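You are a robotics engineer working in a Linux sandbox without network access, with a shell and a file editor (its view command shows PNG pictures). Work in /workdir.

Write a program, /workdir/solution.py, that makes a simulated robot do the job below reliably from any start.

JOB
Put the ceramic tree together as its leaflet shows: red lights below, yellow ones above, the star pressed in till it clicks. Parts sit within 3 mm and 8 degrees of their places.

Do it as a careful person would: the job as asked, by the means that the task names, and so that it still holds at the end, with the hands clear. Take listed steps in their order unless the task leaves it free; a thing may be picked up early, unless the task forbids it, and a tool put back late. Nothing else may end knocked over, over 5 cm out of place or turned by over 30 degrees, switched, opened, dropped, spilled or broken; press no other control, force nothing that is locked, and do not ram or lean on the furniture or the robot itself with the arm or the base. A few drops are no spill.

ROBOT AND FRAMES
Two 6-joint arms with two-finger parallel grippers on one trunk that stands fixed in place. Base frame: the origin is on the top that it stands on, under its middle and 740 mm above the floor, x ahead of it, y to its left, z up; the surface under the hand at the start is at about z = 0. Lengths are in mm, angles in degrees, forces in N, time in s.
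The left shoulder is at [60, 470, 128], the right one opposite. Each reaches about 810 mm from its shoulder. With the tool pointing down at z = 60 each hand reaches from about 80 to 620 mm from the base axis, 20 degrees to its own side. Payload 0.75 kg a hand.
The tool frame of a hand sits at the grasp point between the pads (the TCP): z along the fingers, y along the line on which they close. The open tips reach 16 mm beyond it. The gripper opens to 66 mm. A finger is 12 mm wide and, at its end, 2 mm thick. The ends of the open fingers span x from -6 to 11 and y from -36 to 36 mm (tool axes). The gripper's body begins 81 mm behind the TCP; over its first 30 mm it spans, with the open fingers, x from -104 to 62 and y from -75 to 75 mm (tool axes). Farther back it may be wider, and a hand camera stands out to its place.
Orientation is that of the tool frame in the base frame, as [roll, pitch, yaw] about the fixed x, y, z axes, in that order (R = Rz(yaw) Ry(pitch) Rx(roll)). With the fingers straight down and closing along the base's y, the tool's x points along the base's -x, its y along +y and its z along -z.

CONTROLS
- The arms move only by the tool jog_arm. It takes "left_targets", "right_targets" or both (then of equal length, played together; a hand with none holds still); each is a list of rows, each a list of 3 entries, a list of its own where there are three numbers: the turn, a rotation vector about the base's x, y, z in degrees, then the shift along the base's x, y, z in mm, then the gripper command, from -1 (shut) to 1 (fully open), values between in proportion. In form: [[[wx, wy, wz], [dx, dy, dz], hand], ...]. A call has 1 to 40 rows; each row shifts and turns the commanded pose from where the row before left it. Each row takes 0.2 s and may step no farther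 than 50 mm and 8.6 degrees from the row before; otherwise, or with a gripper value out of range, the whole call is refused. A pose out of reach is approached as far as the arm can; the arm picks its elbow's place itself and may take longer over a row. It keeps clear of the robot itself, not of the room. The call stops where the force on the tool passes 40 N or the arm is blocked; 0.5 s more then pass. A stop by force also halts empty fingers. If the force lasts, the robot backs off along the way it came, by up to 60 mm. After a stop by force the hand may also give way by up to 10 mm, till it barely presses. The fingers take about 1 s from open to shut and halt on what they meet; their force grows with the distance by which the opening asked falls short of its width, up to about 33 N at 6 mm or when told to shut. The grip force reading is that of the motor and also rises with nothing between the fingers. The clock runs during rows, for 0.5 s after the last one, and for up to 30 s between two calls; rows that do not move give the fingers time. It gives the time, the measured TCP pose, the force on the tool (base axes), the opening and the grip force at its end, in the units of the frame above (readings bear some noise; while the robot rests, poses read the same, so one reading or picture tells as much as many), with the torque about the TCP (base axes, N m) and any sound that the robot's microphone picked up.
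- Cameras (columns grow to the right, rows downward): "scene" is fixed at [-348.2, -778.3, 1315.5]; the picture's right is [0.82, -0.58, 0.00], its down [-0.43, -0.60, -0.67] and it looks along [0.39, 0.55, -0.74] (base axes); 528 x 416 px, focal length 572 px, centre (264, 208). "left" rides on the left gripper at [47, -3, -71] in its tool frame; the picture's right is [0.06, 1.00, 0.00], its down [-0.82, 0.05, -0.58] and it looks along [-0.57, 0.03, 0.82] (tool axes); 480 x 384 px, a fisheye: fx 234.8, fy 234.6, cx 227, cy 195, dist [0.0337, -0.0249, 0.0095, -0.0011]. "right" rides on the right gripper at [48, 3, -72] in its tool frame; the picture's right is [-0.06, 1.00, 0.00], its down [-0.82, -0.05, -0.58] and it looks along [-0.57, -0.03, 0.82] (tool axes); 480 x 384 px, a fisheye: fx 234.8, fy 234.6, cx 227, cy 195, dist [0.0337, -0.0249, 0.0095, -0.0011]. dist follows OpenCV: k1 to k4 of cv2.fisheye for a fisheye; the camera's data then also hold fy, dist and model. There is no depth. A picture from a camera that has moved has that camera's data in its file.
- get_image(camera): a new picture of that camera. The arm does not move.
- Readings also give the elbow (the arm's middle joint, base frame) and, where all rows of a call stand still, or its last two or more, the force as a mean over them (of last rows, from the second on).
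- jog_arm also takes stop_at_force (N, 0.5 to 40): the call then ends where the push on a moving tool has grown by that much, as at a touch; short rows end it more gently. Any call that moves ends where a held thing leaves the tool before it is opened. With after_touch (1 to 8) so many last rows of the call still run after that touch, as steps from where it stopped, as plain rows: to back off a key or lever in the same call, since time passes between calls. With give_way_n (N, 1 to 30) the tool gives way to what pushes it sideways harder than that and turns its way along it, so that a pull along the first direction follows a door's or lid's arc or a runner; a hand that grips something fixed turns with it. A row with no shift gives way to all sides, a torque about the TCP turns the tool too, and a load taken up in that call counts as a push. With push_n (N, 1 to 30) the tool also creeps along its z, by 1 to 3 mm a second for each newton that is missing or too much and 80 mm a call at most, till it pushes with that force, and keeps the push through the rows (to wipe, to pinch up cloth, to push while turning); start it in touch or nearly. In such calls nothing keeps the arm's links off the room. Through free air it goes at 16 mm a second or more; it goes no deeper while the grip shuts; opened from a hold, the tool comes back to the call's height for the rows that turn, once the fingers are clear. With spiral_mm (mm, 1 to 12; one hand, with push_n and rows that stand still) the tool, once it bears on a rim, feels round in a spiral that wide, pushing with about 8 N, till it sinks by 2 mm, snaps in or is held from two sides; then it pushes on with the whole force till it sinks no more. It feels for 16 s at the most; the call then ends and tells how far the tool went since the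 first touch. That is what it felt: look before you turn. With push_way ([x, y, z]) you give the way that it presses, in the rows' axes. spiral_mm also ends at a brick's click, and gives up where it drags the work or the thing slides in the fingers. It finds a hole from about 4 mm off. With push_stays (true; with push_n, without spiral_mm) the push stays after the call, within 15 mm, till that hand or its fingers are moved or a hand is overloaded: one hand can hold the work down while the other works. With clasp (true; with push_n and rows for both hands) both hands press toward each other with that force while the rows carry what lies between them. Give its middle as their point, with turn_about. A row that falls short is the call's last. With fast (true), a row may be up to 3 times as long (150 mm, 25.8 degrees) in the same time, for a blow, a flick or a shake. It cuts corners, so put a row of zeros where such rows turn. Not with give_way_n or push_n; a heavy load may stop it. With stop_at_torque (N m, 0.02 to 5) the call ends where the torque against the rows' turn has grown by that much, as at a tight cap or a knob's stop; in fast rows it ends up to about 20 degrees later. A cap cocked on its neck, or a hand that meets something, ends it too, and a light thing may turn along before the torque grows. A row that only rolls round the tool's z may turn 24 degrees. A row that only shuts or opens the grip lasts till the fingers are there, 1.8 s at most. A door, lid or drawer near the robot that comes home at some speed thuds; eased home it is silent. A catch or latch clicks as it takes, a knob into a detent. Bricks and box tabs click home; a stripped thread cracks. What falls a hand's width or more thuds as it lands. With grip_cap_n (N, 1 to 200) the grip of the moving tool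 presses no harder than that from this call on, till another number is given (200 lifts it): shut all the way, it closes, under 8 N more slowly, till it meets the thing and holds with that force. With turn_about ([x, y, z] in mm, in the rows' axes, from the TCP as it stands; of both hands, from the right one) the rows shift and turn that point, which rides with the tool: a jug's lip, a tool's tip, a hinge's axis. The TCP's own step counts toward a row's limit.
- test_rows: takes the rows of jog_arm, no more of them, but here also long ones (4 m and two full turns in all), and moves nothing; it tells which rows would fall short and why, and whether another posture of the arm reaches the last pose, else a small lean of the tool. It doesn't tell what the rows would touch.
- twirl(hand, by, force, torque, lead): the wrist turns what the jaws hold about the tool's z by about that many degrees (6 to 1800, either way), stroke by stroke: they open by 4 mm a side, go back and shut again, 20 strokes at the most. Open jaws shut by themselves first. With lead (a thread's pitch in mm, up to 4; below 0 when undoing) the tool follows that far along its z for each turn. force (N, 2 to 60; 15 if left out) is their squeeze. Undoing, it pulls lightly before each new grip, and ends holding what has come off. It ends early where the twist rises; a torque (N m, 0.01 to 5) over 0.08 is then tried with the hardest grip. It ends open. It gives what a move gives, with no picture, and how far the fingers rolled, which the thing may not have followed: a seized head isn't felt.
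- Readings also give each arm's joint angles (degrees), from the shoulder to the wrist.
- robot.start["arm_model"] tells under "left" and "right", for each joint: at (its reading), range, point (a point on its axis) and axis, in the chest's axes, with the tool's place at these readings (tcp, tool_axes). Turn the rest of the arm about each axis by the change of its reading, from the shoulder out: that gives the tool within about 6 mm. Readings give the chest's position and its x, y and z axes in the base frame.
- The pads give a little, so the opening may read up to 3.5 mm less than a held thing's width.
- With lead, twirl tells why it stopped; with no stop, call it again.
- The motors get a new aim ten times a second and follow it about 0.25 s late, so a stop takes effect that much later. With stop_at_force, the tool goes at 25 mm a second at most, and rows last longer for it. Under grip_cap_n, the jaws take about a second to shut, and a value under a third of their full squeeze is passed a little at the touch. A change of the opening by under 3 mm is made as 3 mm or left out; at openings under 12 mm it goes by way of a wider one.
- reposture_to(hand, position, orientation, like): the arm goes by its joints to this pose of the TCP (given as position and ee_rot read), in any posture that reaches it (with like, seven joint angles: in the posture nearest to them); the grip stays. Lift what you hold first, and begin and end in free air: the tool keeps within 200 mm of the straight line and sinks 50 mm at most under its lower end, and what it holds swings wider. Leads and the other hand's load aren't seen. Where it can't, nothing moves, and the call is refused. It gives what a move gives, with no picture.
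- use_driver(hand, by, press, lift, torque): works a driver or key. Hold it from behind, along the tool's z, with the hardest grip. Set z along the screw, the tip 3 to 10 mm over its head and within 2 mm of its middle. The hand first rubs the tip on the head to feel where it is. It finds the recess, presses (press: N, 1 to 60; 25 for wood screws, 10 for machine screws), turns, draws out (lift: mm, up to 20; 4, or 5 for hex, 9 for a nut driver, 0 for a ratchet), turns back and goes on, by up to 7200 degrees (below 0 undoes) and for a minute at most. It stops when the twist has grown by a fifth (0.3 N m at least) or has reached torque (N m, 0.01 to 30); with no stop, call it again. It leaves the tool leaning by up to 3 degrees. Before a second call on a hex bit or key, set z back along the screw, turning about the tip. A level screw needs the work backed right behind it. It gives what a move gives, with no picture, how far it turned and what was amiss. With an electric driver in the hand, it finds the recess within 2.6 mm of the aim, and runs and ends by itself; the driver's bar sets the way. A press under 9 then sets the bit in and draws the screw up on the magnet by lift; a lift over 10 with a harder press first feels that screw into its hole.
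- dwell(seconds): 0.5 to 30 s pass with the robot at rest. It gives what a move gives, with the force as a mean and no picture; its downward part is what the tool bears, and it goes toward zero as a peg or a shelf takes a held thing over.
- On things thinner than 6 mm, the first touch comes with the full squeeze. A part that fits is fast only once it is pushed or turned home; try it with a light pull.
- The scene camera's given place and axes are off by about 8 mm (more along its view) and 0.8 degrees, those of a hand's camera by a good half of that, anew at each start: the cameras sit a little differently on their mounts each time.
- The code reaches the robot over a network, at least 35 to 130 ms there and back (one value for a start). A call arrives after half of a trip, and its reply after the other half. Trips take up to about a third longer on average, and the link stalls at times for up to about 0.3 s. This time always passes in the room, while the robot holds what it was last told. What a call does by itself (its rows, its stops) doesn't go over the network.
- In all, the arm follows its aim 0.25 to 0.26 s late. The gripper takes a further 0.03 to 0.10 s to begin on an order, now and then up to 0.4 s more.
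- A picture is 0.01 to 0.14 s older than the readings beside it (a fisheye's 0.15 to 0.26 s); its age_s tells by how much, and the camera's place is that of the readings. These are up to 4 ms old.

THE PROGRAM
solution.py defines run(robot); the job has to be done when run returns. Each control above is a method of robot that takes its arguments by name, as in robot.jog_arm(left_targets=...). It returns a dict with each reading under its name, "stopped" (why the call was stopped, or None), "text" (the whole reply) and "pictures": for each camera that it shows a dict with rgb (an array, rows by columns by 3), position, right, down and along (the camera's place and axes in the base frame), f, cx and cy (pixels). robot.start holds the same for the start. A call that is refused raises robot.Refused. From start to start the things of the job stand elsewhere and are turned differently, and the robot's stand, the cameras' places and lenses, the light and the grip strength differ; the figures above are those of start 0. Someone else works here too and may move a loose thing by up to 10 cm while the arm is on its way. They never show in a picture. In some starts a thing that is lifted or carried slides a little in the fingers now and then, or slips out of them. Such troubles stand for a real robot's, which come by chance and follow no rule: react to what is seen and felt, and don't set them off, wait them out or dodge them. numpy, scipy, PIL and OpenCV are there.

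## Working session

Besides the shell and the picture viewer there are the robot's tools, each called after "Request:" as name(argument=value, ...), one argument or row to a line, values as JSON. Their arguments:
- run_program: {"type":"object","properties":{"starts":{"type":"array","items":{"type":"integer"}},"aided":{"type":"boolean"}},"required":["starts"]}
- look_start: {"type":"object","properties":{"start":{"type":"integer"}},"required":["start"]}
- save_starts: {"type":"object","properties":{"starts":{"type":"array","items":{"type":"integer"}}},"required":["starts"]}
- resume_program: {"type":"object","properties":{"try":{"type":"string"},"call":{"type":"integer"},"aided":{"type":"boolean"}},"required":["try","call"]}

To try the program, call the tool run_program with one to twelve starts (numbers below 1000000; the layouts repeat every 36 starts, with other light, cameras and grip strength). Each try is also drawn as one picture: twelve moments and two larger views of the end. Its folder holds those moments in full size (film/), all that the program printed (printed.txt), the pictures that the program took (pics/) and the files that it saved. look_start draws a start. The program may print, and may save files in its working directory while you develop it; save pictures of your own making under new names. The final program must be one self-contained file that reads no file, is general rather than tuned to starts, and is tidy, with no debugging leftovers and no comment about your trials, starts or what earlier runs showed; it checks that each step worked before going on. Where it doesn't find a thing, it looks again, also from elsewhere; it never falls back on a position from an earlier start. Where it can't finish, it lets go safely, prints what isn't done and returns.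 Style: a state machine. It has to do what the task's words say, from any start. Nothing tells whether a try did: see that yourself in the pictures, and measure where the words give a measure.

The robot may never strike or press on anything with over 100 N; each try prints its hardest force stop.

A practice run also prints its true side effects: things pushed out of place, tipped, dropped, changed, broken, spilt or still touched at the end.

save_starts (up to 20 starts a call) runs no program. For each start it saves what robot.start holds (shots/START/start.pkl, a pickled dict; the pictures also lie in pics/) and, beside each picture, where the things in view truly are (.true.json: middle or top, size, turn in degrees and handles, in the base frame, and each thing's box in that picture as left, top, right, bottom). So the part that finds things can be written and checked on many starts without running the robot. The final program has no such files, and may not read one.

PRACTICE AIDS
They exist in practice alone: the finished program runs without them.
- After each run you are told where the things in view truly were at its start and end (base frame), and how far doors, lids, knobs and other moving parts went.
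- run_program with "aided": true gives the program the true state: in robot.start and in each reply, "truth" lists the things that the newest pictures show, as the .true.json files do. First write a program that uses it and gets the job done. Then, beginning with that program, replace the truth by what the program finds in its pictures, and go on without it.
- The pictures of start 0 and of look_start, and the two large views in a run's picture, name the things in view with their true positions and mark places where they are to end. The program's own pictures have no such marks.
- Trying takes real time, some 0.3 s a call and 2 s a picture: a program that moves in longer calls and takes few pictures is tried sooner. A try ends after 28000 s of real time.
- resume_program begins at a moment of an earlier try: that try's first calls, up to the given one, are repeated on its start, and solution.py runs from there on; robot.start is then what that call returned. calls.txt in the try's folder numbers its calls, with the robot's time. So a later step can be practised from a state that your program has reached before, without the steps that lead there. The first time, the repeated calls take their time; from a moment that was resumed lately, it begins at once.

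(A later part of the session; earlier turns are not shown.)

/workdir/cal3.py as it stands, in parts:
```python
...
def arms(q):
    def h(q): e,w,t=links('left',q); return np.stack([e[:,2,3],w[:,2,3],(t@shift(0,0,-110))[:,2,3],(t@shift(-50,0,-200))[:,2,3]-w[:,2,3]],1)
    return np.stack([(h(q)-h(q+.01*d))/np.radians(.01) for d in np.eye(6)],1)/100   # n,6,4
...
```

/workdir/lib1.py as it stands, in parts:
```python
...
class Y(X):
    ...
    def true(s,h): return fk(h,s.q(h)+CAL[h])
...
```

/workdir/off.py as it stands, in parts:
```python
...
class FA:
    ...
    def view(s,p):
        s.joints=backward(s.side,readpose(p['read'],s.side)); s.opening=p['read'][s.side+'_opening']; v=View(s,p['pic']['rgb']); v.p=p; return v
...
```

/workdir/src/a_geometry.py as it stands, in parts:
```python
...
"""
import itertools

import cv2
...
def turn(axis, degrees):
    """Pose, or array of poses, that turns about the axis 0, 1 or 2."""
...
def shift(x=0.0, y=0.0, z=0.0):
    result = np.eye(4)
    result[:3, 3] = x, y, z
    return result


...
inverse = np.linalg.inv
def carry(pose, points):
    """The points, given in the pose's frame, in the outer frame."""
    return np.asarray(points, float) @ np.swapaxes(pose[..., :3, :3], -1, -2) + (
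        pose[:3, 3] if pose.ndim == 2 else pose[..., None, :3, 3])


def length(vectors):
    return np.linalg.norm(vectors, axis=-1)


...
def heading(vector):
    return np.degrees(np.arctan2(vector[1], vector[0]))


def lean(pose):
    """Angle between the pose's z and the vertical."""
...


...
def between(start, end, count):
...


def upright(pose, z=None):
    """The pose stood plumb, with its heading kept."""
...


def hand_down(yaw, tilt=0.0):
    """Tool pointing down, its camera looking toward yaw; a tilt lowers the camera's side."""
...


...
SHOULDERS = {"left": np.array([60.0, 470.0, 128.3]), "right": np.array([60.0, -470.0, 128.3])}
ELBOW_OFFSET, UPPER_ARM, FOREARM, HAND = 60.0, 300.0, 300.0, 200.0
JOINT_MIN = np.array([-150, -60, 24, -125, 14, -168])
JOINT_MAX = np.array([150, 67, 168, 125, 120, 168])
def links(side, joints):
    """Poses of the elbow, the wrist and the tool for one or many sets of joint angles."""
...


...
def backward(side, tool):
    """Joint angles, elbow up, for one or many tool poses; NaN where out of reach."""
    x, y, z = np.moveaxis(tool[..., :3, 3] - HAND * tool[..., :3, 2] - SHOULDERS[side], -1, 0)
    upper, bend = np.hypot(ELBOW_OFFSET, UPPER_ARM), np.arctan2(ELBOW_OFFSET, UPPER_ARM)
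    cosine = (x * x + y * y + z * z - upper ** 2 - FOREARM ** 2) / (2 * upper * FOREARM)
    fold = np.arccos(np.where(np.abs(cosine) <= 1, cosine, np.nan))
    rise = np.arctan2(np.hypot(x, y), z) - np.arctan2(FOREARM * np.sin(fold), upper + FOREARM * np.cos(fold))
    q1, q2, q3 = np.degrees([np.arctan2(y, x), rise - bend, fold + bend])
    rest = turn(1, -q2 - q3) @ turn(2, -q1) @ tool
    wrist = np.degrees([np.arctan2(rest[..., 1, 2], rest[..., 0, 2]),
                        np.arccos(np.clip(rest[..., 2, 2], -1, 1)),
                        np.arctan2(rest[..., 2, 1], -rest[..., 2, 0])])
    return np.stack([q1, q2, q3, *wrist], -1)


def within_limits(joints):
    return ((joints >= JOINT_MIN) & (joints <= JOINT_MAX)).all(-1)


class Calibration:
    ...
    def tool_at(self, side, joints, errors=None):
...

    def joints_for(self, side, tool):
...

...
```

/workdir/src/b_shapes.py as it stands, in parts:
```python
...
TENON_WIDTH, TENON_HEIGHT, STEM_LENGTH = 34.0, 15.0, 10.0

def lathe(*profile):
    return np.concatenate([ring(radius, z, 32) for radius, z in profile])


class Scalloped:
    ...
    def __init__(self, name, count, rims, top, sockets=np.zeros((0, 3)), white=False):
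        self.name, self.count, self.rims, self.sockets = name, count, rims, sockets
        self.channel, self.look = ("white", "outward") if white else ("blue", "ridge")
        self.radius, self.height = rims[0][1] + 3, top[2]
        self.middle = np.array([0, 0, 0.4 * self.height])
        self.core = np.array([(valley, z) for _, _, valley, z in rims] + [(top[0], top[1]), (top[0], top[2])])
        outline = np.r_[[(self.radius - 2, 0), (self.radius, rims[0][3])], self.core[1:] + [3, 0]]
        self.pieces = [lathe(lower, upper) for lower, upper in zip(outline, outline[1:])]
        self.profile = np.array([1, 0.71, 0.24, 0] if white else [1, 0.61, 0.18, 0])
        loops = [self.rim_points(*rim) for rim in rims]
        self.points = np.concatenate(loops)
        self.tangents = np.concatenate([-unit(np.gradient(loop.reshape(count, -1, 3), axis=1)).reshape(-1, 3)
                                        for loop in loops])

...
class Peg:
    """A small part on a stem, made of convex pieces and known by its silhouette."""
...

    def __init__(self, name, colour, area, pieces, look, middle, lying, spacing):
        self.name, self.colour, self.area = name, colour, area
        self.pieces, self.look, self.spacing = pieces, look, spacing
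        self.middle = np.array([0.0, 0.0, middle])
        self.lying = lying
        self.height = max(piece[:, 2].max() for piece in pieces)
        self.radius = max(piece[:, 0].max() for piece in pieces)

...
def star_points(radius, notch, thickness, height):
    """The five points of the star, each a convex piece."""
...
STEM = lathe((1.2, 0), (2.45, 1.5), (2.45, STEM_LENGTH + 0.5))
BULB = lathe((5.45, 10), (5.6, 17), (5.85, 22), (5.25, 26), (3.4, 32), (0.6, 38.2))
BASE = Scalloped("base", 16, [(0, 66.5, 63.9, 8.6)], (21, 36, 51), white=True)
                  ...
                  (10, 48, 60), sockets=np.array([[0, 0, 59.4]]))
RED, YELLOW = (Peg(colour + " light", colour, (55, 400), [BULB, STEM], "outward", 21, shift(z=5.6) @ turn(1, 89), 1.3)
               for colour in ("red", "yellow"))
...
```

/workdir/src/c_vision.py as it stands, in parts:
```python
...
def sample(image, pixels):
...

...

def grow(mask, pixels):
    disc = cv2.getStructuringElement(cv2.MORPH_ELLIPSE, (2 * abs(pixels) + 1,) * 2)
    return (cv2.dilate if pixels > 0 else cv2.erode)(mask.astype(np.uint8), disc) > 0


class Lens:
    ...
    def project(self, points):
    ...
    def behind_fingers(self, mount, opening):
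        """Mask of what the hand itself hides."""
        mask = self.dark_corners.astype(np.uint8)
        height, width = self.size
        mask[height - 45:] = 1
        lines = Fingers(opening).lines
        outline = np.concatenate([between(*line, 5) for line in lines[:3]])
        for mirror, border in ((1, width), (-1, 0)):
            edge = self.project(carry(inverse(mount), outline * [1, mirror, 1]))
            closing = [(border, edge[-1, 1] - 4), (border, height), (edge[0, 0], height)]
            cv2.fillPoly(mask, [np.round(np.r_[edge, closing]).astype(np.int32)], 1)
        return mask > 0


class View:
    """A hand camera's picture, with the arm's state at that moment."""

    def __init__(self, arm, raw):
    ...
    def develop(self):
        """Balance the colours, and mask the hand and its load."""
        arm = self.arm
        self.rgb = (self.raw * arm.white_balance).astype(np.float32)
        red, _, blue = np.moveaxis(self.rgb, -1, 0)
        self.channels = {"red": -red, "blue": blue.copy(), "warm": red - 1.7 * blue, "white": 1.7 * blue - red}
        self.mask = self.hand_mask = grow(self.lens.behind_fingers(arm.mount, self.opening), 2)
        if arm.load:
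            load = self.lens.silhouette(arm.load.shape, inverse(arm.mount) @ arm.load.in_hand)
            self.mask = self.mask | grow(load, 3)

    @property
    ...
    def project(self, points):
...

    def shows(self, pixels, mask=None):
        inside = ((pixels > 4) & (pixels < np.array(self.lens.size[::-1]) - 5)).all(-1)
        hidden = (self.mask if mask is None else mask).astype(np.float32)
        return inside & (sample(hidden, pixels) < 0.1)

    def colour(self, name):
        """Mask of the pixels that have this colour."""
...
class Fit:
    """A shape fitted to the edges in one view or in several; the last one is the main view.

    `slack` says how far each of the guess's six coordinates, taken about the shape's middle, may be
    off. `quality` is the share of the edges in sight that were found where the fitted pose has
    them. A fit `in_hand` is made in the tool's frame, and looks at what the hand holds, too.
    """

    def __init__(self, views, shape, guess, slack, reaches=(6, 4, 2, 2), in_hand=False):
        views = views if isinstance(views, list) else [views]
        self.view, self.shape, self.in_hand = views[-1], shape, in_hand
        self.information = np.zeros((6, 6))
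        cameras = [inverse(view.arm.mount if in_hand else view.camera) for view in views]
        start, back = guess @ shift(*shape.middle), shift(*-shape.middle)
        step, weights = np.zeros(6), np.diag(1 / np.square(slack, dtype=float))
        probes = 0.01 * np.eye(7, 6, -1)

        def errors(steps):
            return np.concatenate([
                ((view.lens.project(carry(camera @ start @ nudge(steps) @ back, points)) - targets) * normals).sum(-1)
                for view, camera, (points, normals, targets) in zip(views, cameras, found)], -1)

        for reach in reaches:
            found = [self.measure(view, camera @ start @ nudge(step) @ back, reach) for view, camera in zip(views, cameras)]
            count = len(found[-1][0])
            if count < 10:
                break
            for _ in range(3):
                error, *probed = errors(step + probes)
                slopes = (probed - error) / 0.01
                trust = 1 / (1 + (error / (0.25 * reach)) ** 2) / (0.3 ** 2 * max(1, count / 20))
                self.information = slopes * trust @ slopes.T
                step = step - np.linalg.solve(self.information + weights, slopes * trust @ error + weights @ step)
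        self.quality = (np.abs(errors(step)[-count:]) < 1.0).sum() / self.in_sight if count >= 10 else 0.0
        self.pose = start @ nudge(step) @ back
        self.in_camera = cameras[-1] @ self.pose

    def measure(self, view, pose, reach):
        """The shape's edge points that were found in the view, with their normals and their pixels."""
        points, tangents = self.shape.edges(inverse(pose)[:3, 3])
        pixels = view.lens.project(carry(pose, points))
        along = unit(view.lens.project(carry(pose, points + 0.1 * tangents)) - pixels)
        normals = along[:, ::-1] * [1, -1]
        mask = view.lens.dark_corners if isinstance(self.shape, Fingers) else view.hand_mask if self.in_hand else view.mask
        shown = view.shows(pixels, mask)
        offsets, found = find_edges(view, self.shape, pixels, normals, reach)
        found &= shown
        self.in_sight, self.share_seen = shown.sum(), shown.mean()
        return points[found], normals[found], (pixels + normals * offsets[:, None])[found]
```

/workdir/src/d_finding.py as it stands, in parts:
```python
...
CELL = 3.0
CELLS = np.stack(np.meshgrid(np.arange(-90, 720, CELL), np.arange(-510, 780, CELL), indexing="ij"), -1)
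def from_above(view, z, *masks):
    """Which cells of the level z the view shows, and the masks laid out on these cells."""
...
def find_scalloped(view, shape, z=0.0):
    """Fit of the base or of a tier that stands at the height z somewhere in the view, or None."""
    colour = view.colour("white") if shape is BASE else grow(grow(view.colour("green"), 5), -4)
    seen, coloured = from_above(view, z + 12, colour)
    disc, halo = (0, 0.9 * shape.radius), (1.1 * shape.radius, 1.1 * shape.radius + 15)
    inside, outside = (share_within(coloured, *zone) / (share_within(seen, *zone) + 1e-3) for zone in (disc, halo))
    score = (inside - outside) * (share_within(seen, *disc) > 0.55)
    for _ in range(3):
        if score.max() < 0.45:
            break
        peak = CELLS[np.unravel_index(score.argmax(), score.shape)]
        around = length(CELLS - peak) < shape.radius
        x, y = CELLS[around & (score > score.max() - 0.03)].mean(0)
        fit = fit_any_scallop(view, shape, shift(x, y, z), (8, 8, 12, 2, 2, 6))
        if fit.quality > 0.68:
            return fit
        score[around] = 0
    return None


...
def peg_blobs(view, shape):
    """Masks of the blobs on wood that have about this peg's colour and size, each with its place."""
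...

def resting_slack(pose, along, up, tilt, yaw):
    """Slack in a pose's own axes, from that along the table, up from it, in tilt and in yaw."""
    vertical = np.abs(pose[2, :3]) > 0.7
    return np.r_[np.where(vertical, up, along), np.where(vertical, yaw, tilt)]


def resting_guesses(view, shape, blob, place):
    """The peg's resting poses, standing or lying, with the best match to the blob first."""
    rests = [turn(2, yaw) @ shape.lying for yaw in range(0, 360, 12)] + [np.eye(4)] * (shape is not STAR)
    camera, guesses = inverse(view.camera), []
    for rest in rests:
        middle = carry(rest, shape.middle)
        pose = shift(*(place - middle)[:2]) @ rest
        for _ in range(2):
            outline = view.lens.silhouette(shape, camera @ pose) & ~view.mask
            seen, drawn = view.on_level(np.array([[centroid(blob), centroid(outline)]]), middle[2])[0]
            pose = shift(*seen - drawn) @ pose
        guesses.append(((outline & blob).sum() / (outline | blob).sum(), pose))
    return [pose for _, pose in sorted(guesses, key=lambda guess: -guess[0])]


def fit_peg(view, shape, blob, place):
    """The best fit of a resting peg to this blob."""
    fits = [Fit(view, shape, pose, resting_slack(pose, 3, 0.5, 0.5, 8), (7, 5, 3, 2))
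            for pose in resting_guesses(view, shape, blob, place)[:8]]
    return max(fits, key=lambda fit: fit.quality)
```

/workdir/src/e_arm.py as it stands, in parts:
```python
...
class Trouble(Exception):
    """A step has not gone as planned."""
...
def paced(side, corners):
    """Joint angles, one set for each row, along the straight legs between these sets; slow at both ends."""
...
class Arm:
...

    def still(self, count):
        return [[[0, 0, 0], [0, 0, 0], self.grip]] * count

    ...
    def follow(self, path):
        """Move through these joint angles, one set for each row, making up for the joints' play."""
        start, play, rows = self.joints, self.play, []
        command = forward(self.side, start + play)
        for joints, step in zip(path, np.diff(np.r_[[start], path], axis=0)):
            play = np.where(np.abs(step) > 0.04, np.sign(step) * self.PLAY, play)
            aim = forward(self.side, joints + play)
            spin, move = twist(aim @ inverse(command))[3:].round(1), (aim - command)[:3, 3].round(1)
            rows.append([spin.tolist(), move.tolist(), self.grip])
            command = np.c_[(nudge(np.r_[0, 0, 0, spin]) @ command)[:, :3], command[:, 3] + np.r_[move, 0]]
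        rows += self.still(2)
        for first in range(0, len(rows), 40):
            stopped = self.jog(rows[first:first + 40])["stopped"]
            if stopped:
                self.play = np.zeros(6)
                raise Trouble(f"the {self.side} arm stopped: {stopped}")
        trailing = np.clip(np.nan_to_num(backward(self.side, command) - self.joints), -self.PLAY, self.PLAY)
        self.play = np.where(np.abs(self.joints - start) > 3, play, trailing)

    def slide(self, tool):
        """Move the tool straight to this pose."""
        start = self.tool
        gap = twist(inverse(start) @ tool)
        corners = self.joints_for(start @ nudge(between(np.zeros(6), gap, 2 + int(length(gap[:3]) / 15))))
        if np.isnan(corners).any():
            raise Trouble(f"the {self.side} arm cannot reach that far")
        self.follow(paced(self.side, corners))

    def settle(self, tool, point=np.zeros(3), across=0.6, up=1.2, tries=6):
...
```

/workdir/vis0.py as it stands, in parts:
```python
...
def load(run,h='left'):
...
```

```bash
cd /workdir; cat dev.py off.py data.py t4.py mk.sh; cat e9.py | head -40; ls runs
```

```text
"""offline helpers"""
import pickle,glob,sys,os
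from scipy.optimize import least_squares
for f in sorted(glob.glob('/workdir/src/[a-h]_*.py')): exec(open(f).read())
from montage import montage
np.set_printoptions(precision=2,suppress=True,linewidth=200)
def readpose(r,h):
    M=shift(*r[h+'_position']); M[:3,:3]=Rotation.from_euler('xyz',r[h+'_ee_rot'],degrees=True).as_matrix(); return M
def campose(p):
    R=np.c_[p['right'],p['down'],p['along']]; u,_,v=np.linalg.svd(R); M=shift(*p['position']); M[:3,:3]=u@v; return M
def canvas(v,s=2): return cv2.resize(np.ascontiguousarray(np.clip(v.rgb,0,255).astype(np.uint8)[...,::-1]),None,fx=s,fy=s,interpolation=cv2.INTER_CUBIC)
def dots(im,uv,s=2,col=(255,0,255),r=1):
    for u in np.asarray(uv).reshape(-1,2):
        if np.all(np.abs(u)<2000): cv2.circle(im,tuple(np.round(((u+.5)*s-.5)*8).astype(int).tolist()),int(r*8),col,-1,cv2.LINE_AA,3)
def drawfit(f,s=2,im=None,col=(255,0,255),crop=None):
    im=canvas(f.view,s) if im is None else im
    P,_=f.shape.edges(inverse(f.in_camera)[:3,3]); u=f.view.lens.project(carry(f.in_camera,P)); dots(im,u,s,col)
    if crop:
        c=np.clip(u.mean(0),crop,[480-crop,384-crop]).astype(int); im=im[(c[1]-crop)*s:(c[1]+crop)*s,(c[0]-crop)*s:(c[0]+crop)*s]
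    return im
from dev import *
from data import *
SH={'tree base':BASE,'large tree tier':LARGE,'medium tree tier':MEDIUM,'small tree tier':SMALL}
PG={'red peg light':RED,'yellow peg light':YELLOW,'star':STAR}
class FA:
    load=None
    def __init__(s,h,P,cal):
        s.side=h; s.cal=cal; p=P[0]; s.lens=Lens(p['pic']); s.white_balance=np.ones(3); s.mount=inverse(readpose(p['read'],h))@campose(p['pic'])
        v=s.view(p); f=Fit(v,Fingers(v.opening),np.eye(4),[4,4,6,.4,.4,.4],(24,16,10,6,3,2),in_hand=True); s.mount=inverse(f.in_camera); s.fit=f
        px=np.concatenate([(lambda v:v.rgb[~v.mask])(s.view(p)) for p in P[:3]]); px=px[px[:,0]>60]
        ratio=px/px[:,:1]; warm=ratio[:,2]<np.percentile(ratio[:,2],70); s.raw=np.median(px[warm],0)
        s.white_balance=180*WOOD/s.raw
    def tool_at(s,q): return s.cal.tool_at(s.side,q)
    def view(s,p):
        s.joints=backward(s.side,readpose(p['read'],s.side)); s.opening=p['read'][s.side+'_opening']; v=View(s,p['pic']['rgb']); v.p=p; return v
STARTS=(0,7,12,22,33,34)
def tpose(t): return shift(t['centre'][0],t['centre'][1],0)@turn(2,t['yaw'])
def setup(s,tags=None,say=False):
    P,T=D(s); cal=Calibration(); arms={h:FA(h,[p for p in P if p['hand']==h],cal) for h in ('left','right')}
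    V=[arms[p['hand']].view(p) for p in P]; lm={}
    for v in V:
        if tags and v.p['tag'] not in tags: continue
        for n,sh in SH.items():
            if v.p['tag'] not in ('survey',n): continue
            f=find_scalloped(v,sh)
            if f is None or f.quality<.8: continue
            mid=shift(*sh.middle)
            if n not in lm: lm[n]=cal.add_landmark(upright(f.pose,0)@mid)
            Lm=cal.landmarks[lm[n]]; d=heading(Lm[:,0])-heading(f.pose[:,0])
            if length(Lm[:2,3]-f.pose[:2,3])>45: print('far',n); continue
            f=Fit(v,sh,f.pose@turn(2,d-wrap(d,360/sh.count)),(9,9,9,5,5,5),(3,2))
            cal.add_sighting(v.arm.side,v.joints,lm[n],v.arm.mount@f.in_camera@mid,f.information)
        if lm: cal.solve()
    if say:
        for t in T:
            if t['name'] in lm: print(s,t['name'],cal.landmarks[lm[t['name']]][:2,3]-t['centre'][:2],end=' | ')
        print()
    return V,T,cal,lm
def quick(s):
    P,T=D(s); cal,lm=pickle.load(open('tmp/cal.pkl','rb'))[s]; arms={h:FA(h,[p for p in P if p['hand']==h],cal) for h in ('left','right')}
    A=np.array([t['centre'][:2] for t in T if t['name'] in lm]); B=np.array([cal.landmarks[lm[t['name']]][:2,3] for t in T if t['name'] in lm])
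    a,b=A-A.mean(0),B-B.mean(0); ang=np.degrees(np.arctan2((a[:,0]*b[:,1]-a[:,1]*b[:,0]).sum(),(a*b).sum()))
    G=shift(*B.mean(0))@turn(2,ang)@shift(*-A.mean(0))
    return [arms[p['hand']].view(p) for p in P],T,G
def crop(v,pt,r=36,s=4,im=None):
    im=canvas(v,s) if im is None else im; c=np.clip(v.project(pt),r,[480-r,384-r]).astype(int); return im[(c[1]-r)*s:(c[1]+r)*s,(c[0]-r)*s:(c[0]+r)*s]
import pickle,glob,numpy as np
def D(s,run='015'): return pickle.load(open(f'runs/{run}_start{s}/pics.pkl','rb'))
def bgr(p): return np.ascontiguousarray(p['pic']['rgb'][...,::-1])
from off import *
def showmap(H,room=None):
    im=cv2.applyColorMap(np.clip(np.sqrt(np.maximum(H,0))*15,0,255).astype(np.uint8),cv2.COLORMAP_TURBO)[::-1,::-1]; return np.ascontiguousarray(im)
ims=[]
for s in STARTS:
    V,T,G=quick(s); r=Room()
    for v in V:
        if v.p['tag'] in ('survey','start'):
            r.note_table(v)
            for sh in (RED,YELLOW,STAR):
                for b,pl in peg_blobs(v,sh):
                    if not any(length(p.middle-pl)<20 and p.shape is sh for p in r.parts): r.parts.append(Part(sh,shift(pl[0],pl[1],0) if sh is not STAR else shift(pl[0]-30,pl[1])@sh.lying))
    print(s,[(p.shape.name[0],*p.middle[:2].round().astype(int).tolist()) for p in r.parts if not any(t['name'] in PG and PG[t['name']] is p.shape and length(carry(G,t['centre'])-p.middle)<20 for t in T)],'missing',[(t['name'][0],t['centre']) for t in T if t['name'] in PG and not any(PG[t['name']] is p.shape and length(carry(G,t['centre'])-p.middle)<20 for p in r.parts)])
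    for t in T:
        if t['name'] in SH: r.parts.append(Part(SH[t['name']],G@tpose(t)))
    ims.append(showmap(r.heights()))
montage(ims,'tmp/a.png',3,1.25)
#!/bin/bash
cat lib0.py kin.py lib1.py $1 > solution.py
import pickle
def run(robot):
    h='left'; log=[]; last=robot.start
    def pose(r):
        M=shift(*r[h+'_position']); M[:3,:3]=Rotation.from_euler('xyz',r[h+'_ee_rot'],degrees=True).as_matrix(); return M
    def jog(tag,rows):
        r=robot.jog_arm(left_targets=[[[0,0,0],list(map(float,d)),1] for d in rows]); log.append((tag,np.sum(rows,0),pose(r),r['clock'])); return r
    Z=[0,0,0]
    jog('x',[[0,0,0]]*3)
    for size,n in ((0.1,10),(.2,5),(.33,3),(.5,2),(1,1),(2,1),(.25,12),(.5,6)):
        jog('up',[[0,0,20]]*2+[Z]*2); jog('dn',[[0,0,-10]]*2+[Z]*3)
        k=14 if size*n<1.5 else 9
        for i in range(k): jog((size,n),[[0,0,-size]]*n+[Z])
        jog('re',[[0,0,k*size*n-20]]+[Z])
    for tail in (0,1,2):
        jog('up',[[0,0,25]]*2+[Z]*2); jog('dn',[[0,0,-10]]*2+[Z]*3)
        for i in range(12): jog(('tail',tail),[[0,0,-2]]+[[[0,0,-.1]]*0,[[0,0,-.1]]*5,[[0,0,-.4],[0,0,-.3],[0,0,-.2],[0,0,-.1]]][tail]+[Z])
    pickle.dump(log,open('log.pkl','wb'))
002_start1
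004_start0
005_start0
006_start25
007_start25
008_start25
009_start25
010_start25
011_start25
012_start25
013_start25
014_start25
014_start3
014_start44
015_start0
015_start12
015_start22
015_start33
015_start34
015_start7
016_start25
```

View /workdir/start0/pics/000_scene.png

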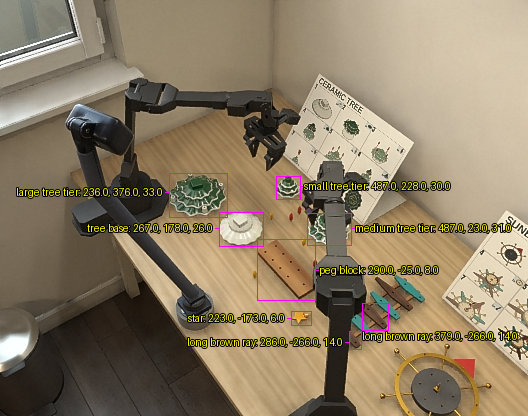

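```bash
cd /workdir; grep -l survey e*.py; sed -n 1,40p e8.py | cut -c1-220; python3 -c "
import json,glob
t=json.load(open('shots/5/pics/000_scene.true.json'));print(json.dumps(t)[:1500])"; ls shots/5 shots/5/pics; cat montage.py; python3 -c "
import pickle;s=pickle.load(open('/workdir/shots/5/start.pkl','rb'));print([k for k in s]);print({k:[j['range'] for j in v['joints']] if 'joints' in v else list(v) for k,v in s['arm_model'].items() if k=='left'})"
```

```text
e8.py
import pickle
DB=np.array([.13,.5,.33,.15,.11,.11])
class A:
    def __init__(s,robot): s.r=robot; s.last=robot.start; s.pics=[]; s.g={'left':1,'right':1}
    def pose(s,h):
        M=shift(*s.last[h+'_position']); M[:3,:3]=Rotation.from_euler('xyz',s.last[h+'_ee_rot'],degrees=True).as_matrix(); return M
    def q(s,h): return backward(h,s.pose(h))
    def jgo(s,h,q1):
        q0=s.q(h); n=int(np.ceil(np.abs(q1-q0).max()/4))+1
        while True:
            P=forward(h,between(q0,q1,n+1)); w=twist(P[1:]@inverse(P[:-1]))[:,3:]; d=np.diff(P[:,:3,3],axis=0)
            if length(w).max()<8 and length(d).max()<35: break
            n+=2
        rows=[[list(a),list(b),s.g[h]] for a,b in zip(w,d)]+[[[0,0,0],[0,0,0],s.g[h]]]*2
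        for i in range(0,len(rows),40):
            s.last=s.r.jog_arm(**{h+'_targets':rows[i:i+40]})
            if s.last['stopped']: print('stopped',s.last['stopped'])
        if np.abs(s.q(h)-q1).max()>3: print('short',h,np.round(q1),np.round(s.q(h)-q1,1))
    def go(s,h,M,high=False):
        q=backward(h,M)
        if not within_limits(q): return False
        if high:
            a=s.q(h); b=q.copy()
            for c in (a,b):
                while forward(h,c)[2,3]<200: c[1]-=3
            s.jgo(h,a); s.jgo(h,b)
        s.jgo(h,q); return True
    def pic(s,h,tag):
        r=s.r.get_image(camera=h); s.pics.append(dict(tag=tag,hand=h,pic=r['pictures'][h],read=s.last,truth=r.get('truth')))
def run(robot):
    x=A(robot); T={}
    def note(tr):
        for t in tr: T[(t['name'],round(t['centre'][0]/15),round(t['centre'][1]/15))]=t
    note(robot.start['truth'])
    for h in ('left','right'): x.pics.append(dict(tag='start',hand=h,pic=robot.start['pictures'][h],read=robot.start,truth=robot.start['truth']))
    park={'left':shift(300,500,280)@hand_down(0),'right':shift(300,-500,280)@hand_down(0)}
    try:
        x.go('right',park['right'])
        for h,spots in (('left',((280,470),(280,170))),('right',((280,-130),))):
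            for p in spots:
{"time_s": 0.0, "things": [{"name": "tree base", "centre": [236.0, 128.0, 26.0], "size": [131.0, 131.0, 51.0], "yaw": -80.0, "tilt": 0, "foot_top_z": [0.0, 51.0], "box": [216, 187, 270, 239]}, {"name": "large tree tier", "centre": [260.0, 372.0, 33.0], "size": [178.0, 178.0, 65.0], "yaw": 83.0, "tilt": 0, "foot_top_z": [0.0, 65.0], "box": [122, 191, 182, 262]}, {"name": "red peg light", "centre": [375.0, 58.0, 19.0], "size": [12.0, 12.0, 38.0], "yaw": 177.0, "tilt": 0, "foot_top_z": [0.0, 38.0]}, {"name": "red peg light", "centre": [110.0, 99.0, 19.0], "size": [12.0, 12.0, 38.0], "yaw": -173.0, "tilt": 0, "foot_top_z": [0.0, 38.0]}, {"name": "red peg light", "centre": [223.0, -7.0, 19.0], "size": [12.0, 12.0, 38.0], "yaw": -120.0, "tilt": 0, "foot_top_z": [0.0, 38.0]}, {"name": "medium tree tier", "centre": [329.0, -155.0, 31.0], "size": [126.0, 126.0, 61.0], "yaw": -98.0, "tilt": 0, "foot_top_z": [0.0, 61.0], "box": [318, 133, 371, 182]}, {"name": "yellow peg light", "centre": [280.0, 29.0, 19.0], "size": [12.0, 12.0, 38.0], "yaw": -81.0, "tilt": 0, "foot_top_z": [0.0, 38.0]}, {"name": "yellow peg light", "centre": [119.0, 7.0, 19.0], "size": [12.0, 12.0, 38.0], "yaw": -107.0, "tilt": 0, "foot_top_z": [0.0, 38.0]}, {"name": "yellow peg light", "centre": [432.0, -47.0, 19.0], "size": [12.0, 12.0, 38.0], "yaw": -21.0, "tilt": 0, "foot_top_z": [0.0, 38.0]}, {"name": "yellow peg light", "centre": [316.0, -8.0, 19.0], "size": [12.0, 12.0, 38.0], "yaw": 155.0, "tilt": 0, "foot_top
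shots/5:
pics
start.pkl

shots/5/pics:
000_left.json
000_left.png
000_left.true.json
000_right.json
000_right.png
000_right.true.json
000_scene.json
000_scene.png
000_scene.true.json
import sys,cv2,numpy as np
def montage(paths,out,cols,s=1.0,labels=None):
    ims=[]
    for i,p in enumerate(paths):
        im=cv2.imread(p) if isinstance(p,str) else p
        im=cv2.resize(im,None,fx=s,fy=s,interpolation=cv2.INTER_CUBIC if s>1 else cv2.INTER_AREA)
        lab=labels[i] if labels else (p.split('/')[1]+' '+p.split('/')[-1] if isinstance(p,str) else str(i))
        cv2.putText(im,lab[-34:],(4,14),0,0.45,(0,255,255),1)
        ims.append(im)
    h=max(i.shape[0] for i in ims);w=max(i.shape[1] for i in ims)
    rows=(len(ims)+cols-1)//cols
    M=np.zeros((rows*h,cols*w,3),np.uint8)
    for k,i in enumerate(ims): M[k//cols*h:k//cols*h+i.shape[0],k%cols*w:k%cols*w+i.shape[1]]=i
    cv2.imwrite(out,M)
if __name__=='__main__':
    montage(sys.argv[4:],sys.argv[1],int(sys.argv[2]),float(sys.argv[3]))
['stopped', 'text', 'clock', 'left_position', 'left_ee_rot', 'left_wrist_force', 'left_moment', 'left_opening', 'left_finger_force', 'left_joint angles', 'left_elbow', 'right_position', 'right_ee_rot', 'right_wrist_force', 'right_moment', 'right_opening', 'right_finger_force', 'right_joint angles', 'right_elbow', 'chest position', 'chest axes', 'pictures', 'arm_model']
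{'left': ['at', 'range', 'point', 'axis', 'slides', 'tcp', 'tool_axes']}
```

```bash
cd /workdir; sed -n 40,70p e8.py | cut -c1-220; python3 -c "
import pickle;s=pickle.load(open('/workdir/shots/5/start.pkl','rb'));print(s['arm_model']['left']['range'], s['arm_model']['left']['at'])"; grep -o '"name": "[a-z ]*"' -h shots/*/pics/*true.json | sort | uniq -c | sort -rn | head -30
```

```text
            for p in spots:
                for t in (-25,8):
                    if x.go(h,shift(p[0],p[1],290)@hand_down(0,t)): x.pic(h,'survey'); note(x.pics[-1]['truth'])
                if x.go(h,shift(p[0]+90,p[1],290)@hand_down(0,30)): x.pic(h,'survey'); note(x.pics[-1]['truth'])
            x.go(h,park[h])
        for h in ('left','right'):
            seen=set()
            for t in sorted(T.values(),key=lambda t:-abs(t['tilt'])):
                n=t['name']; c=np.array(t['centre']); d=c[:2]-SHOULDERS[h][:2]; az=heading(d)
                big='tier' in n or n=='tree base'
                if not(big or 'light' in n or n=='star') or n in seen or length(d)>(640 if big else 590) or length(c[:2])<150: continue
                seen.add(n); first=True; out=max(0,(length(d)-500)/4)
                views=((0,0,150),(-70,0,110),(70,0,110),(0,25,120),(60,-15,130),(-50,22,110)) if big else ((0,0,100),(-60,0,70),(50,15,70))
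                for yaw,tilt,dist in views:
                    v=hand_down(yaw,tilt); M=shift(*c)@turn(2,az)@turn(1,-out)@v@shift(-18,0,-dist-(25 if 'large' in n else 0))
                    if x.go(h,M,high=first): x.pic(h,n); x.pics[-1]['target']=t; first=False
            x.go(h,park[h],high=True)
    finally:
        pickle.dump((x.pics,list(T.values())),open('pics.pkl','wb'))
[[-175.0, 175.0], [-104.0, 70.0], [0.0, 0.0], [2.0, 178.0], [-175.0, 175.0], [-105.0, 126.0], [-175.0, 175.0]] [49.62, 3.48, 0.0, 73.52, -0.01, 103.91, 49.33]
    408 "name": "red peg light"
    405 "name": "yellow peg light"
    147 "name": "long brown ray"
    108 "name": "tree base"
    108 "name": "star"
    108 "name": "small tree tier"
    108 "name": "medium tree tier"
    108 "name": "large tree tier"
     84 "name": "peg block"
     63 "name": "short teal ray"
     24 "name": "clock back"
     21 "name": "tree leaflet"
     18 "name": "clock leaflet"
     12 "name": "clock dial"
      6 "name": "ray rest"
```

```bash
cd /workdir; python3 - <<'EOF'
import re
def sub(path, old, new, count=1):
    s=open(path).read()
    assert old in s, (path, old[:60])
    open(path,'w').write(s.replace(old,new,count))
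a='src/a_geometry.py'
sub(a,'''elbow up, for one or many tool poses; NaN where out of reach."""''','''elbow up, for one or many tool poses; the arm is stretched where they are too far."""''')
sub(a,"np.arccos(np.where(np.abs(cosine) <= 1, cosine, np.nan))","np.arccos(np.clip(cosine, -1, 1))")
sub(a,'''def within_limits(joints):
    return ((joints >= JOINT_MIN) & (joints <= JOINT_MAX)).all(-1)
''','''def strain(joints):
    """A cost for coming near the joints' limits; it is infinite beyond them."""
    margin = np.minimum(joints - JOINT_MIN, JOINT_MAX - joints)
    return np.where(margin.min(-1) < 0, np.inf, np.square(np.maximum(1 - margin / 15, 0)).sum(-1))
''')
b='src/b_shapes.py'
sub(b,'''        self.pieces = [lathe(lower, upper) for lower, upper in zip(outline, outline[1:])]
''','''        outline = np.concatenate([between(lower, upper, 3) for lower, upper in zip(outline, outline[1:])])
        self.pieces = [lathe(lower, upper) for lower, upper in zip(outline, outline[1:])]
''')
sub(b,'''        self.radius, self.height = rims[0][1] + 3, top[2]
''','''        self.radius, self.platform, self.height = rims[0][1] + 3, top[1], top[2]
        self.square = top[0] > TENON_WIDTH / 2
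        self.grip = Grip(TENON_WIDTH if self.square else 2 * top[0], 20, self.platform + 2.5, 90 if self.square else 15)
''')
sub(b,'''def lathe(''','''class Grip(NamedTuple):
    """How a part is held."""

    width: float
    spare: float  # how much wider the fingers open for it
    standing: float  # height of the fingertips when it stands
    step: float  # the turns about its axis that give the same hold
    lying: float = 0.0  # place of the pads along its axis when it lies


def lathe(''')
sub(b,'''    def __init__(self, name, colour, area, pieces, look, middle, lying, spacing):
        self.name, self.colour, self.area = name, colour, area
''','''    def __init__(self, name, colour, area, pieces, look, middle, lying, spacing, grip):
        self.name, self.colour, self.area, self.grip = name, colour, area, grip
''')
s=open(b).read(); i=s.index('RED, YELLOW =')
open(b,'w').write(s[:i]+'''RED, YELLOW = (Peg(colour + " light", colour, (55, 400), [BULB, STEM], "outward", 21, shift(z=5.6) @ turn(1, 89), 1.3,
                   Grip(11, 11, 12.5, 15, 19)) for colour in ("red", "yellow"))
STAR = Peg("star", "yellow", (400, 1200), [lathe((6.55, 10), (6.55, 18.2)), STEM] + star_points(22.5, 10.2, 6.5, 34.3),
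           "either", 32, shift(z=8.4) @ turn(1, 94) @ turn(2, 90), 1.8, Grip(42.8, 12, 30, 180, 41.2))
''')
sub(a,"import itertools\n","from typing import NamedTuple\n")
c='src/c_vision.py'
sub(c,'''        self.mask = self.hand_mask = grow(self.lens.behind_fingers(arm.mount, self.opening), 2)
        if arm.load:
            load = self.lens.silhouette(arm.load.shape, inverse(arm.mount) @ arm.load.in_hand)
            self.mask = self.mask | grow(load, 3)
''','''        self.hand_mask = self.lens.behind_fingers(arm.mount, self.opening)
        self.mask = self.hand_mask | arm.behind_load()
''')
sub(c,'''[np.round(np.r_[edge, closing]).astype(np.int32)], 1)
        return mask > 0
''','''[np.round(np.r_[edge, closing]).astype(np.int32)], 1)
        return grow(mask, 2)

    def shows(self, pixels, mask):
        inside = ((pixels > 4) & (pixels < np.array(self.size[::-1]) - 5)).all(-1)
        return inside & (sample(mask.astype(np.float32), pixels) < 0.1)
''')
sub(c,'''    def shows(self, pixels, mask=None):
        inside = ((pixels > 4) & (pixels < np.array(self.lens.size[::-1]) - 5)).all(-1)
        hidden = (self.mask if mask is None else mask).astype(np.float32)
        return inside & (sample(hidden, pixels) < 0.1)
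''','''    def shows(self, pixels):
        return self.lens.shows(pixels, self.mask)

    def silhouette(self, shape, pose):
        return self.lens.silhouette(shape, inverse(self.camera) @ pose)
''')
sub(c,"shown = view.shows(pixels, mask)","shown = view.lens.shows(pixels, mask)")
sub(c,'''    `slack` says how far each of the guess's six coordinates, taken about the shape's middle, may be
    off. `quality`''','''    `slack` says how far the guess may be off, along and about the three axes through the shape's
    middle. `quality`''')
sub(c,"start, back = guess @ shift(*shape.middle), shift(*-shape.middle)","start = shift(*carry(guess, shape.middle))\n        back = inverse(start) @ guess")
sub(c,'''        self.in_camera = cameras[-1] @ self.pose
''','''        self.in_camera = cameras[-1] @ self.pose
        axes = np.kron(np.eye(2), self.pose[:3, :3])
        self.information = axes.T @ self.information @ axes
''')
d='src/d_finding.py'
s=open(d).read(); i=s.index('def resting_slack'); j=s.index('def resting_guesses'); open(d,'w').write(s[:i]+s[j:])
sub(d,"resting_slack(pose, 3, 0.5, 0.5, 8)","(3, 3, 0.5, 0.5, 0.5, 8)")
sub(d,"if fit.quality > 0.68:","if fit.quality > (0.9 if shape is BASE else 0.78):")
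sub(d,"    camera, guesses = inverse(view.camera), []\n","    guesses = []\n")
sub(d,"view.lens.silhouette(shape, camera @ pose) & ~view.mask","view.silhouette(shape, pose) & ~view.mask")
e='src/e_arm.py'
sub(e,'''    def still(self, count):''','''    def behind_load(self):
        """Mask of what the load hides from the camera."""
        if self.load is None:
            return np.zeros(self.lens.size, bool)
        return grow(self.lens.silhouette(self.load.shape, inverse(self.mount) @ self.load.in_hand), 3)

    def would_see(self, tools, points):
        """The share of the points that the camera has in free sight from each of these tool poses."""
        pixels = self.lens.project(carry(inverse(tools @ self.mount), points))
        return self.lens.shows(pixels, self.lens.behind_fingers(self.mount, self.opening) | self.behind_load()).mean(-1)

    def still(self, count):''')
sub(e,"np.clip(np.nan_to_num(backward(self.side, command) - self.joints), -self.PLAY, self.PLAY)","np.clip(backward(self.side, command) - self.joints, -self.PLAY, self.PLAY)")
sub(e,'''        if np.isnan(corners).any():
            raise Trouble(f"the {self.side} arm cannot reach that far")
        self.follow(paced(self.side, corners))
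''','''        self.follow(paced(self.side, np.clip(corners, JOINT_MIN - 4, JOINT_MAX + 4)))

    def rise(self, height):
        self.slide(shift(z=height) @ self.tool)
''')
open(e,'a').write('''
    def lower(self, tool, stride, firmness=3.0):
        """Step straight down to the pose, or till the hand is held up; tell how far it stays above."""
        pressed = 0.0
        for _ in range(30):
            aim = max(self.tool[2, 3] - tool[2, 3] - stride, 0.0)
            self.slide(shift(z=aim) @ tool)
            above = self.tool[2, 3] - tool[2, 3]
            pressed = max(pressed + above - aim, 0.0) if above - aim > 0.7 else 0.0
            if pressed > firmness or above < 0.7:
                break
        if pressed > 2:
            self.rise(pressed - 1)
        return above
''')
EOF
cat > src/f_room.py <<'EOF'


# -------------------------------------------------------------------------------------- room

class Part:
    """A part of the tree, and what is known about it."""

    def __init__(self, shape, pose, seen_from=0.0):
        self.shape, self.pose, self.seen_from = shape, pose, seen_from
        self.in_hand = None  # its pose in the tool's frame while it is held
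        self.squared = False  # whether its pose tells which way its tenon faces
        self.mounted = shape is BASE
        self.failures = 0

    @property
    def middle(self):
        return carry(self.pose, self.shape.middle)

    @property
    def lies(self):
        return lean(self.pose) > 45


def cell_of(points):
    """Row and column of the cell under each point."""
    index = np.clip((points[..., :2] - CELLS[0, 0]) / CELL + 0.5, 0, np.array(CELLS.shape[:2]) - 1).astype(int)
    return index[..., 0], index[..., 1]


def footprint(points):
    corners = np.stack(cell_of(points)[::-1], -1).astype(np.int32)
    return cv2.fillConvexPoly(np.zeros(CELLS.shape[:2], np.uint8), cv2.convexHull(corners), 1) > 0


class Room:
    """The parts, and the heights of everything else around them."""

    TIMBER_HEIGHT, CLUTTER_HEIGHT, LEAFLET_SLOPE, LEAFLET_HEIGHT = 18, 55, 2.0, 280
    NEAREST_LEAFLET, NEAREST_WALL = 470, 625

    def __init__(self):
        self.parts = []
        self.bare, self.timber = np.zeros((2,) + CELLS.shape[:2], bool)
        self.false_places = []
        self.wall = self.NEAREST_WALL

    def part(self, shape):
        return next((part for part in self.parts if part.shape is shape), None)

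    def loose(self, shape):
        return [part for part in self.parts if part.shape is shape and not part.mounted and part.in_hand is None]

    def discard(self, part):
        """Forget a part that was seen wrongly, and take no blob there for one again."""
        self.parts.remove(part)
        self.false_places.append((part.shape, part.middle))

    def note(self, view):
        self.note_table(view)
        behind = np.zeros(view.lens.size, bool)
        for part in self.parts:
            if part.in_hand is None and (part.mounted or isinstance(part.shape, Scalloped)):
                behind |= view.silhouette(part.shape, part.pose)
        for shape in (RED, YELLOW, STAR):
            self.note_pegs(view, shape, grow(behind, 4))

    def note_table(self, view):
        near = length(CELLS - view.camera[:2, 3]) < 1.3 * view.camera[2, 3]
        _, table, timber = from_above(view, 0, grow(view.colour("table"), -1), view.colour("timber"))
        self.bare &= ~grow(grow(near & timber, -5), 4)
        self.bare |= near & grow(grow(table, -2), 2)
        self.timber |= near & timber

    def note_pegs(self, view, shape, behind):
        """Add the pegs of this shape that the view shows, and drop those whose place it shows empty."""
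        unseen, eye = self.loose(shape), view.camera[:3, 3]
        for blob, place in peg_blobs(view, shape):
            doubted = any(other is shape and length(place - at) < 20 for other, at in self.false_places)
            if doubted or behind[blob].mean() > 0.6 or place[1] < -330 or place[0] < -20:
                continue
            distance = length(place - eye)
            part = min(self.loose(shape), key=lambda part: length(part.middle - place), default=None)
            if part is None or length((part.middle - place)[:2]) > 10 + 0.03 * max(distance, part.seen_from):
                part = Part(shape, None, np.inf)
                self.parts.append(part)
            if distance < 0.8 * part.seen_from:
                part.pose, part.seen_from = resting_guesses(view, shape, blob, place)[0], distance
            unseen = [other for other in unseen if other is not part]
        coloured = view.colour(shape.colour)
        for part in unseen:
            around = grow(view.silhouette(shape, part.pose), 4)
            in_sight = view.shows(view.project(part.middle[None])).all() and not (around & (view.mask | behind)).any()
            if in_sight and length(part.middle - eye) < 330 and coloured[around].mean() < 0.03:
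                self.parts.remove(part)

    def heights(self, without=None):
        """For every cell, the height of what stands on it."""
        x, y = np.moveaxis(CELLS, -1, 0)
        standing = [part for part in self.parts if part.in_hand is None]
        free = self.bare.copy()
        for part in standing:
            free |= grow(footprint(carry(part.pose, np.concatenate(part.shape.pieces))), 5)
        free = grow(grow(free, 3), -3)
        heights = np.where(free, 0, np.where(grow(self.timber, 3), self.TIMBER_HEIGHT, self.CLUTTER_HEIGHT))
        leaflet_foot = median_filter(np.where(free, x, self.NEAREST_LEAFLET).max(0), 21)
        heights = np.maximum(heights, np.minimum(self.LEAFLET_SLOPE * (x - leaflet_foot), self.LEAFLET_HEIGHT))
        self.wall = max([self.wall] + [part.pose[1, 3] + part.shape.radius + 10 for part in standing])
        heights[(y > self.wall) | (length(CELLS) < 30)] = 1000
        for shoulder in SHOULDERS.values():
            heights[length(CELLS - shoulder[:2]) < 50] = 160
        for part in standing:
            for piece in part.shape.pieces if part is not without else []:
                corners = carry(part.pose, piece)
                heights = np.maximum(heights, footprint(corners) * corners[:, 2].max())
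        return heights.astype(np.float32)
EOF
cat > src/g_planner.py <<'EOF'


# ---------------------------------------------------------------------------------- planning

PADS = np.array([4.5, 0.0, 12.5])  # the middle between the pads, in the tool's frame
HOVER = 45.0


def hand_points(opening):
    """Points on the outside of the hand, in the tool's frame."""
    fingers = [(x, side * (opening / 2 + thickness), 16 - back) for back in (0, 6, 13, 22, 34, 50, 72)
               for side in (-1, 1) for thickness in (0, 2 + 0.43 * back)
               for x in np.linspace(-1 - 0.36 * back, 9 + 0.2 * back, 3)]
    body = [(x, y, z) for z, count in ((-81, 7), (-111, 3))
            for x in np.linspace(-104, 62, count) for y in np.linspace(-75, 75, count)]
    camera = [(x, y, -60) for x in (30, 68) for y in (-22, 0, 22)]
    return np.array(fingers + body + camera)


def loaded_hand_points(arm):
    points = hand_points(arm.opening)
    if arm.load is None:
        return points
    return np.r_[points, carry(arm.load.in_hand, np.concatenate(arm.load.shape.pieces[:3])[::3])]


def holds_of(part):
    """The tool's poses, in the part's frame, for taking it as it rests, and how awkward each one is."""
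    grip = part.shape.grip
    if part.lies:
        foot = shift(*carry(part.pose, (0, 0, grip.lying))[:2], 1.5) @ turn(2, heading(part.pose[:, 2]))
        yaws, tilts = (0, 180), (-40, -30, -15, 0, 15, 30, 40, 50)
    else:
        foot = upright(part.pose) @ shift(z=grip.standing)
        yaws, tilts = np.arange(0, 360, grip.step), (-25, -12, 0, 12, 25, 40)
    holds, costs = [], []
    for tilt in tilts:
        height = 5 * abs(np.sin(np.radians(tilt))) + 3.5 * np.cos(np.radians(tilt))
        holds += [inverse(part.pose) @ foot @ shift(z=height) @ hand_down(yaw, tilt) @ shift(*-PADS) for yaw in yaws]
        costs += [(tilt / (30 if tilt > 0 else 20)) ** 2 / 2] * len(yaws)
    return np.array(holds), np.array(costs)


class Planner:
    """Chooses an arm's poses and ways by how near they come to its limits and to the things around."""

    MARGINS = ((0, 0), (2, 4), (5, 12), (9, 22))  # in cells sideways and in mm upward
    MARGIN_COSTS = np.array([10.0, 1.2, 0.3, 0.06])
    AROUND_LINKS = np.array([(0, 0, -42), (45, 0, 0), (-45, 0, 0), (0, 45, 0), (0, -45, 0)])
    RELAY_COST = 4.0

    def __init__(self, room, without=None):
        heights = room.heights(without)
        self.clearance = CELL * cv2.distanceTransform((heights == 0).astype(np.uint8), cv2.DIST_L2, 5)
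        self.maps = np.dstack([cv2.dilate(heights + np.float32(rise) * (heights > 0), disc(cells))
                               for cells, rise in self.MARGINS])

    def crowding(self, arm, joints, points, sag=0.0):
        """A cost for each set of joint angles, from the arm's links and from these points of its tool."""
        elbow, wrist, _ = links(arm.side, joints)
        centres = np.concatenate([carry(elbow, [(-ELBOW_OFFSET, 0, 0), (0, 0, 0)]),
                                  between(elbow[:, :3, 3], wrist[:, :3, 3], 5)[1:].swapaxes(0, 1)], 1)
        points = np.concatenate([carry(arm.tool_at(joints), np.r_[points, self.AROUND_LINKS - [0, 0, 150]]),
                                 (centres[:, :, None] + self.AROUND_LINKS).reshape(len(joints), -1, 3)], 1)
        return np.sqrt((self.maps[cell_of(points)] > points[..., 2:] - sag).sum(1)) @ self.MARGIN_COSTS

    def cost(self, arm, tools, points):
        joints = arm.joints_for(tools)
        costs = strain(joints)
        possible = np.isfinite(costs)
        if possible.any():
            costs[possible] += self.crowding(arm, joints[possible], points)
        return costs

    def visit(self, arm, shape, tools):
        """A cost for going down to each of these poses with the fingers just open around the shape."""
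        points = hand_points(shape.grip.width + shape.grip.spare)
        return self.cost(arm, tools, points) + strain(arm.joints_for(shift(z=HOVER) @ tools))

    def pick(self, arm, part):
        """The arm's possible holds on the part, with their costs."""
        holds, costs = holds_of(part)
        costs = costs + self.visit(arm, part.shape, part.pose @ holds)
        return holds[np.isfinite(costs)], costs[np.isfinite(costs)]

    def place(self, arm, shape, poses, holds):
        """A cost for every pose (rows) and every hold (columns); a hand that points upward is shunned."""
        tools = poses[:, None] @ holds
        return self.visit(arm, shape, tools) + 4 * np.square(np.maximum(tools[..., 2, 2] + 0.6, 0))

    def direct(self, arm, part, seats, holds, costs):
        """The cost and the hold of the cheapest way for this arm to bring the part to one of its seats."""
        totals = costs + self.place(arm, part.shape, seats, holds).min(0)
        return totals.min(), holds[totals.argmin()]

    def free_spots(self, shape, arms):
        """Spots on the bare table with room for the shape, and within easy reach of the arms."""
        awkward = np.max([np.abs(length(CELLS - SHOULDERS[arm.side][:2]) - 420) for arm in arms], 0)
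        merit = np.minimum(self.clearance - shape.radius, 45) - np.maximum(awkward - 100, 0) / 3
        merit[(self.clearance < shape.radius + 6) | (CELLS[..., 0] < 110)] = -np.inf
        for _ in range(14):
            if merit.max() > -np.inf:
                spot = CELLS[np.unravel_index(merit.argmax(), merit.shape)]
                merit[length(CELLS - spot) < 35] = -np.inf
                yield spot

    def relay(self, giver, taker, part, seats, holds, costs):
        """The cost, the giver's hold and the resting pose of the cheapest way with a stop on the table."""
        shape = part.shape
        rest = shape.lying if part.lies else np.eye(4)
        rest = shift(*-carry(rest, shape.middle)[:2]) @ rest
        later_holds, later_costs = holds_of(Part(shape, rest))
        later_costs = later_costs + self.place(taker, shape, seats, later_holds).min(0)
        rests = np.array([shift(*spot) @ turn(2, yaw) @ rest
                          for spot in self.free_spots(shape, (giver, taker)) for yaw in range(0, 360, 20)])
        if not len(rests):
            return np.inf, None, None
        now, later = np.argsort(costs)[:8], np.argsort(later_costs)[:16]
        giving = costs[now] + self.place(giver, shape, rests, holds[now])
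        taking = later_costs[later] + self.place(taker, shape, rests, later_holds[later])
        room = self.clearance[cell_of(carry(rests, [shape.middle])[:, 0])] - shape.radius
        totals = self.RELAY_COST + giving.min(1) + taking.min(1) + 12 / room
        best = totals.argmin()
        return totals[best], holds[now][giving[best].argmin()], rests[best]

    def viewpoint(self, arm, points, distance, earlier=()):
        """The cost and the tool's pose for a slanting look at the points, unlike the earlier poses."""
        middle = points.mean(0)
        bearing, slant, aside, tilt = (grid.ravel() for grid in np.meshgrid(
            np.arange(0, 360, 20), (22, 35, 48), (-60, -30, 0, 30, 60), (-12, 0, 15, 30)))
        eyes = middle + distance * (turn(2, bearing) @ turn(1, -slant))[:, :3, 2]
        tools = hand_down(bearing + aside, tilt)
        tools[:, :3, 3] = eyes - tools[:, :3, :3] @ arm.mount[:3, 3]
        off_axis = np.degrees(np.arccos(((tools @ arm.mount)[:, :3, 2] * (middle - eyes) / distance).sum(1).clip(-1, 1)))
        sight = middle + (eyes - middle)[:, None] * np.linspace(0.15, 0.8, 12)[:, None]
        costs = (self.cost(arm, tools, loaded_hand_points(arm)) + 6 * (1 - arm.would_see(tools, points))
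                 + 0.3 * ((slant - 35) / 13) ** 2 + 0.4 * (off_axis / 30) ** 2
                 + 3 * (self.maps[..., 1][cell_of(sight)] > sight[..., 2])[:, 2:].any(1)
                 + np.abs(arm.joints_for(tools) - arm.joints).max(1) / 150)
        for tool in earlier:
            costs += 4 * np.exp(-(length(eyes - carry(tool, arm.mount[:3, 3])) / (0.6 * distance)) ** 2)
        return costs.min(), tools[costs.argmin()]

    def way(self, arm, tool):
        """Joint angles, one set for each row, to this pose: up as far as needed, across, and down."""
        start, points, best = arm.tool, loaded_hand_points(arm), (np.inf, None)
        for rise in (0, 25, 50, 80, 120, 170, 230):
            level = min(start[2, 3], tool[2, 3]) + rise
            corners = np.array([shift(z=share * max(level - pose[2, 3], 0)) @ pose
                                for pose, shares in ((start, (0, 0.5, 1)), (tool, (1, 0.5, 0))) for share in shares])
            corners = np.clip(arm.joints_for(corners), JOINT_MIN, JOINT_MAX)
            path = paced(arm.side, np.r_[[arm.joints], corners[1:]])
            dense = np.concatenate([between(a, b, 3)[1:] for a, b in zip(np.r_[[arm.joints], path], path)])
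            cost = self.crowding(arm, dense, points, sag=12).sum() + 0.25 * len(path)
            best = min(best, (cost, path), key=lambda option: option[0])
        return best[1]
EOF
python3 - <<'EOF'
p='/workdir/src/c_vision.py'
s=open(p).read()
s=s.replace('''def grow(mask, pixels):
    disc = cv2.getStructuringElement(cv2.MORPH_ELLIPSE, (2 * abs(pixels) + 1,) * 2)
    return (cv2.dilate if pixels > 0 else cv2.erode)(mask.astype(np.uint8), disc) > 0
''','''def disc(radius):
    return cv2.getStructuringElement(cv2.MORPH_ELLIPSE, (2 * radius + 1,) * 2)


def grow(mask, pixels):
    return (cv2.dilate if pixels > 0 else cv2.erode)(mask.astype(np.uint8), disc(abs(pixels))) > 0
''')
open(p,'w').write(s)
EOF
python3 -c "import dev"
```

```text
(no output)
```

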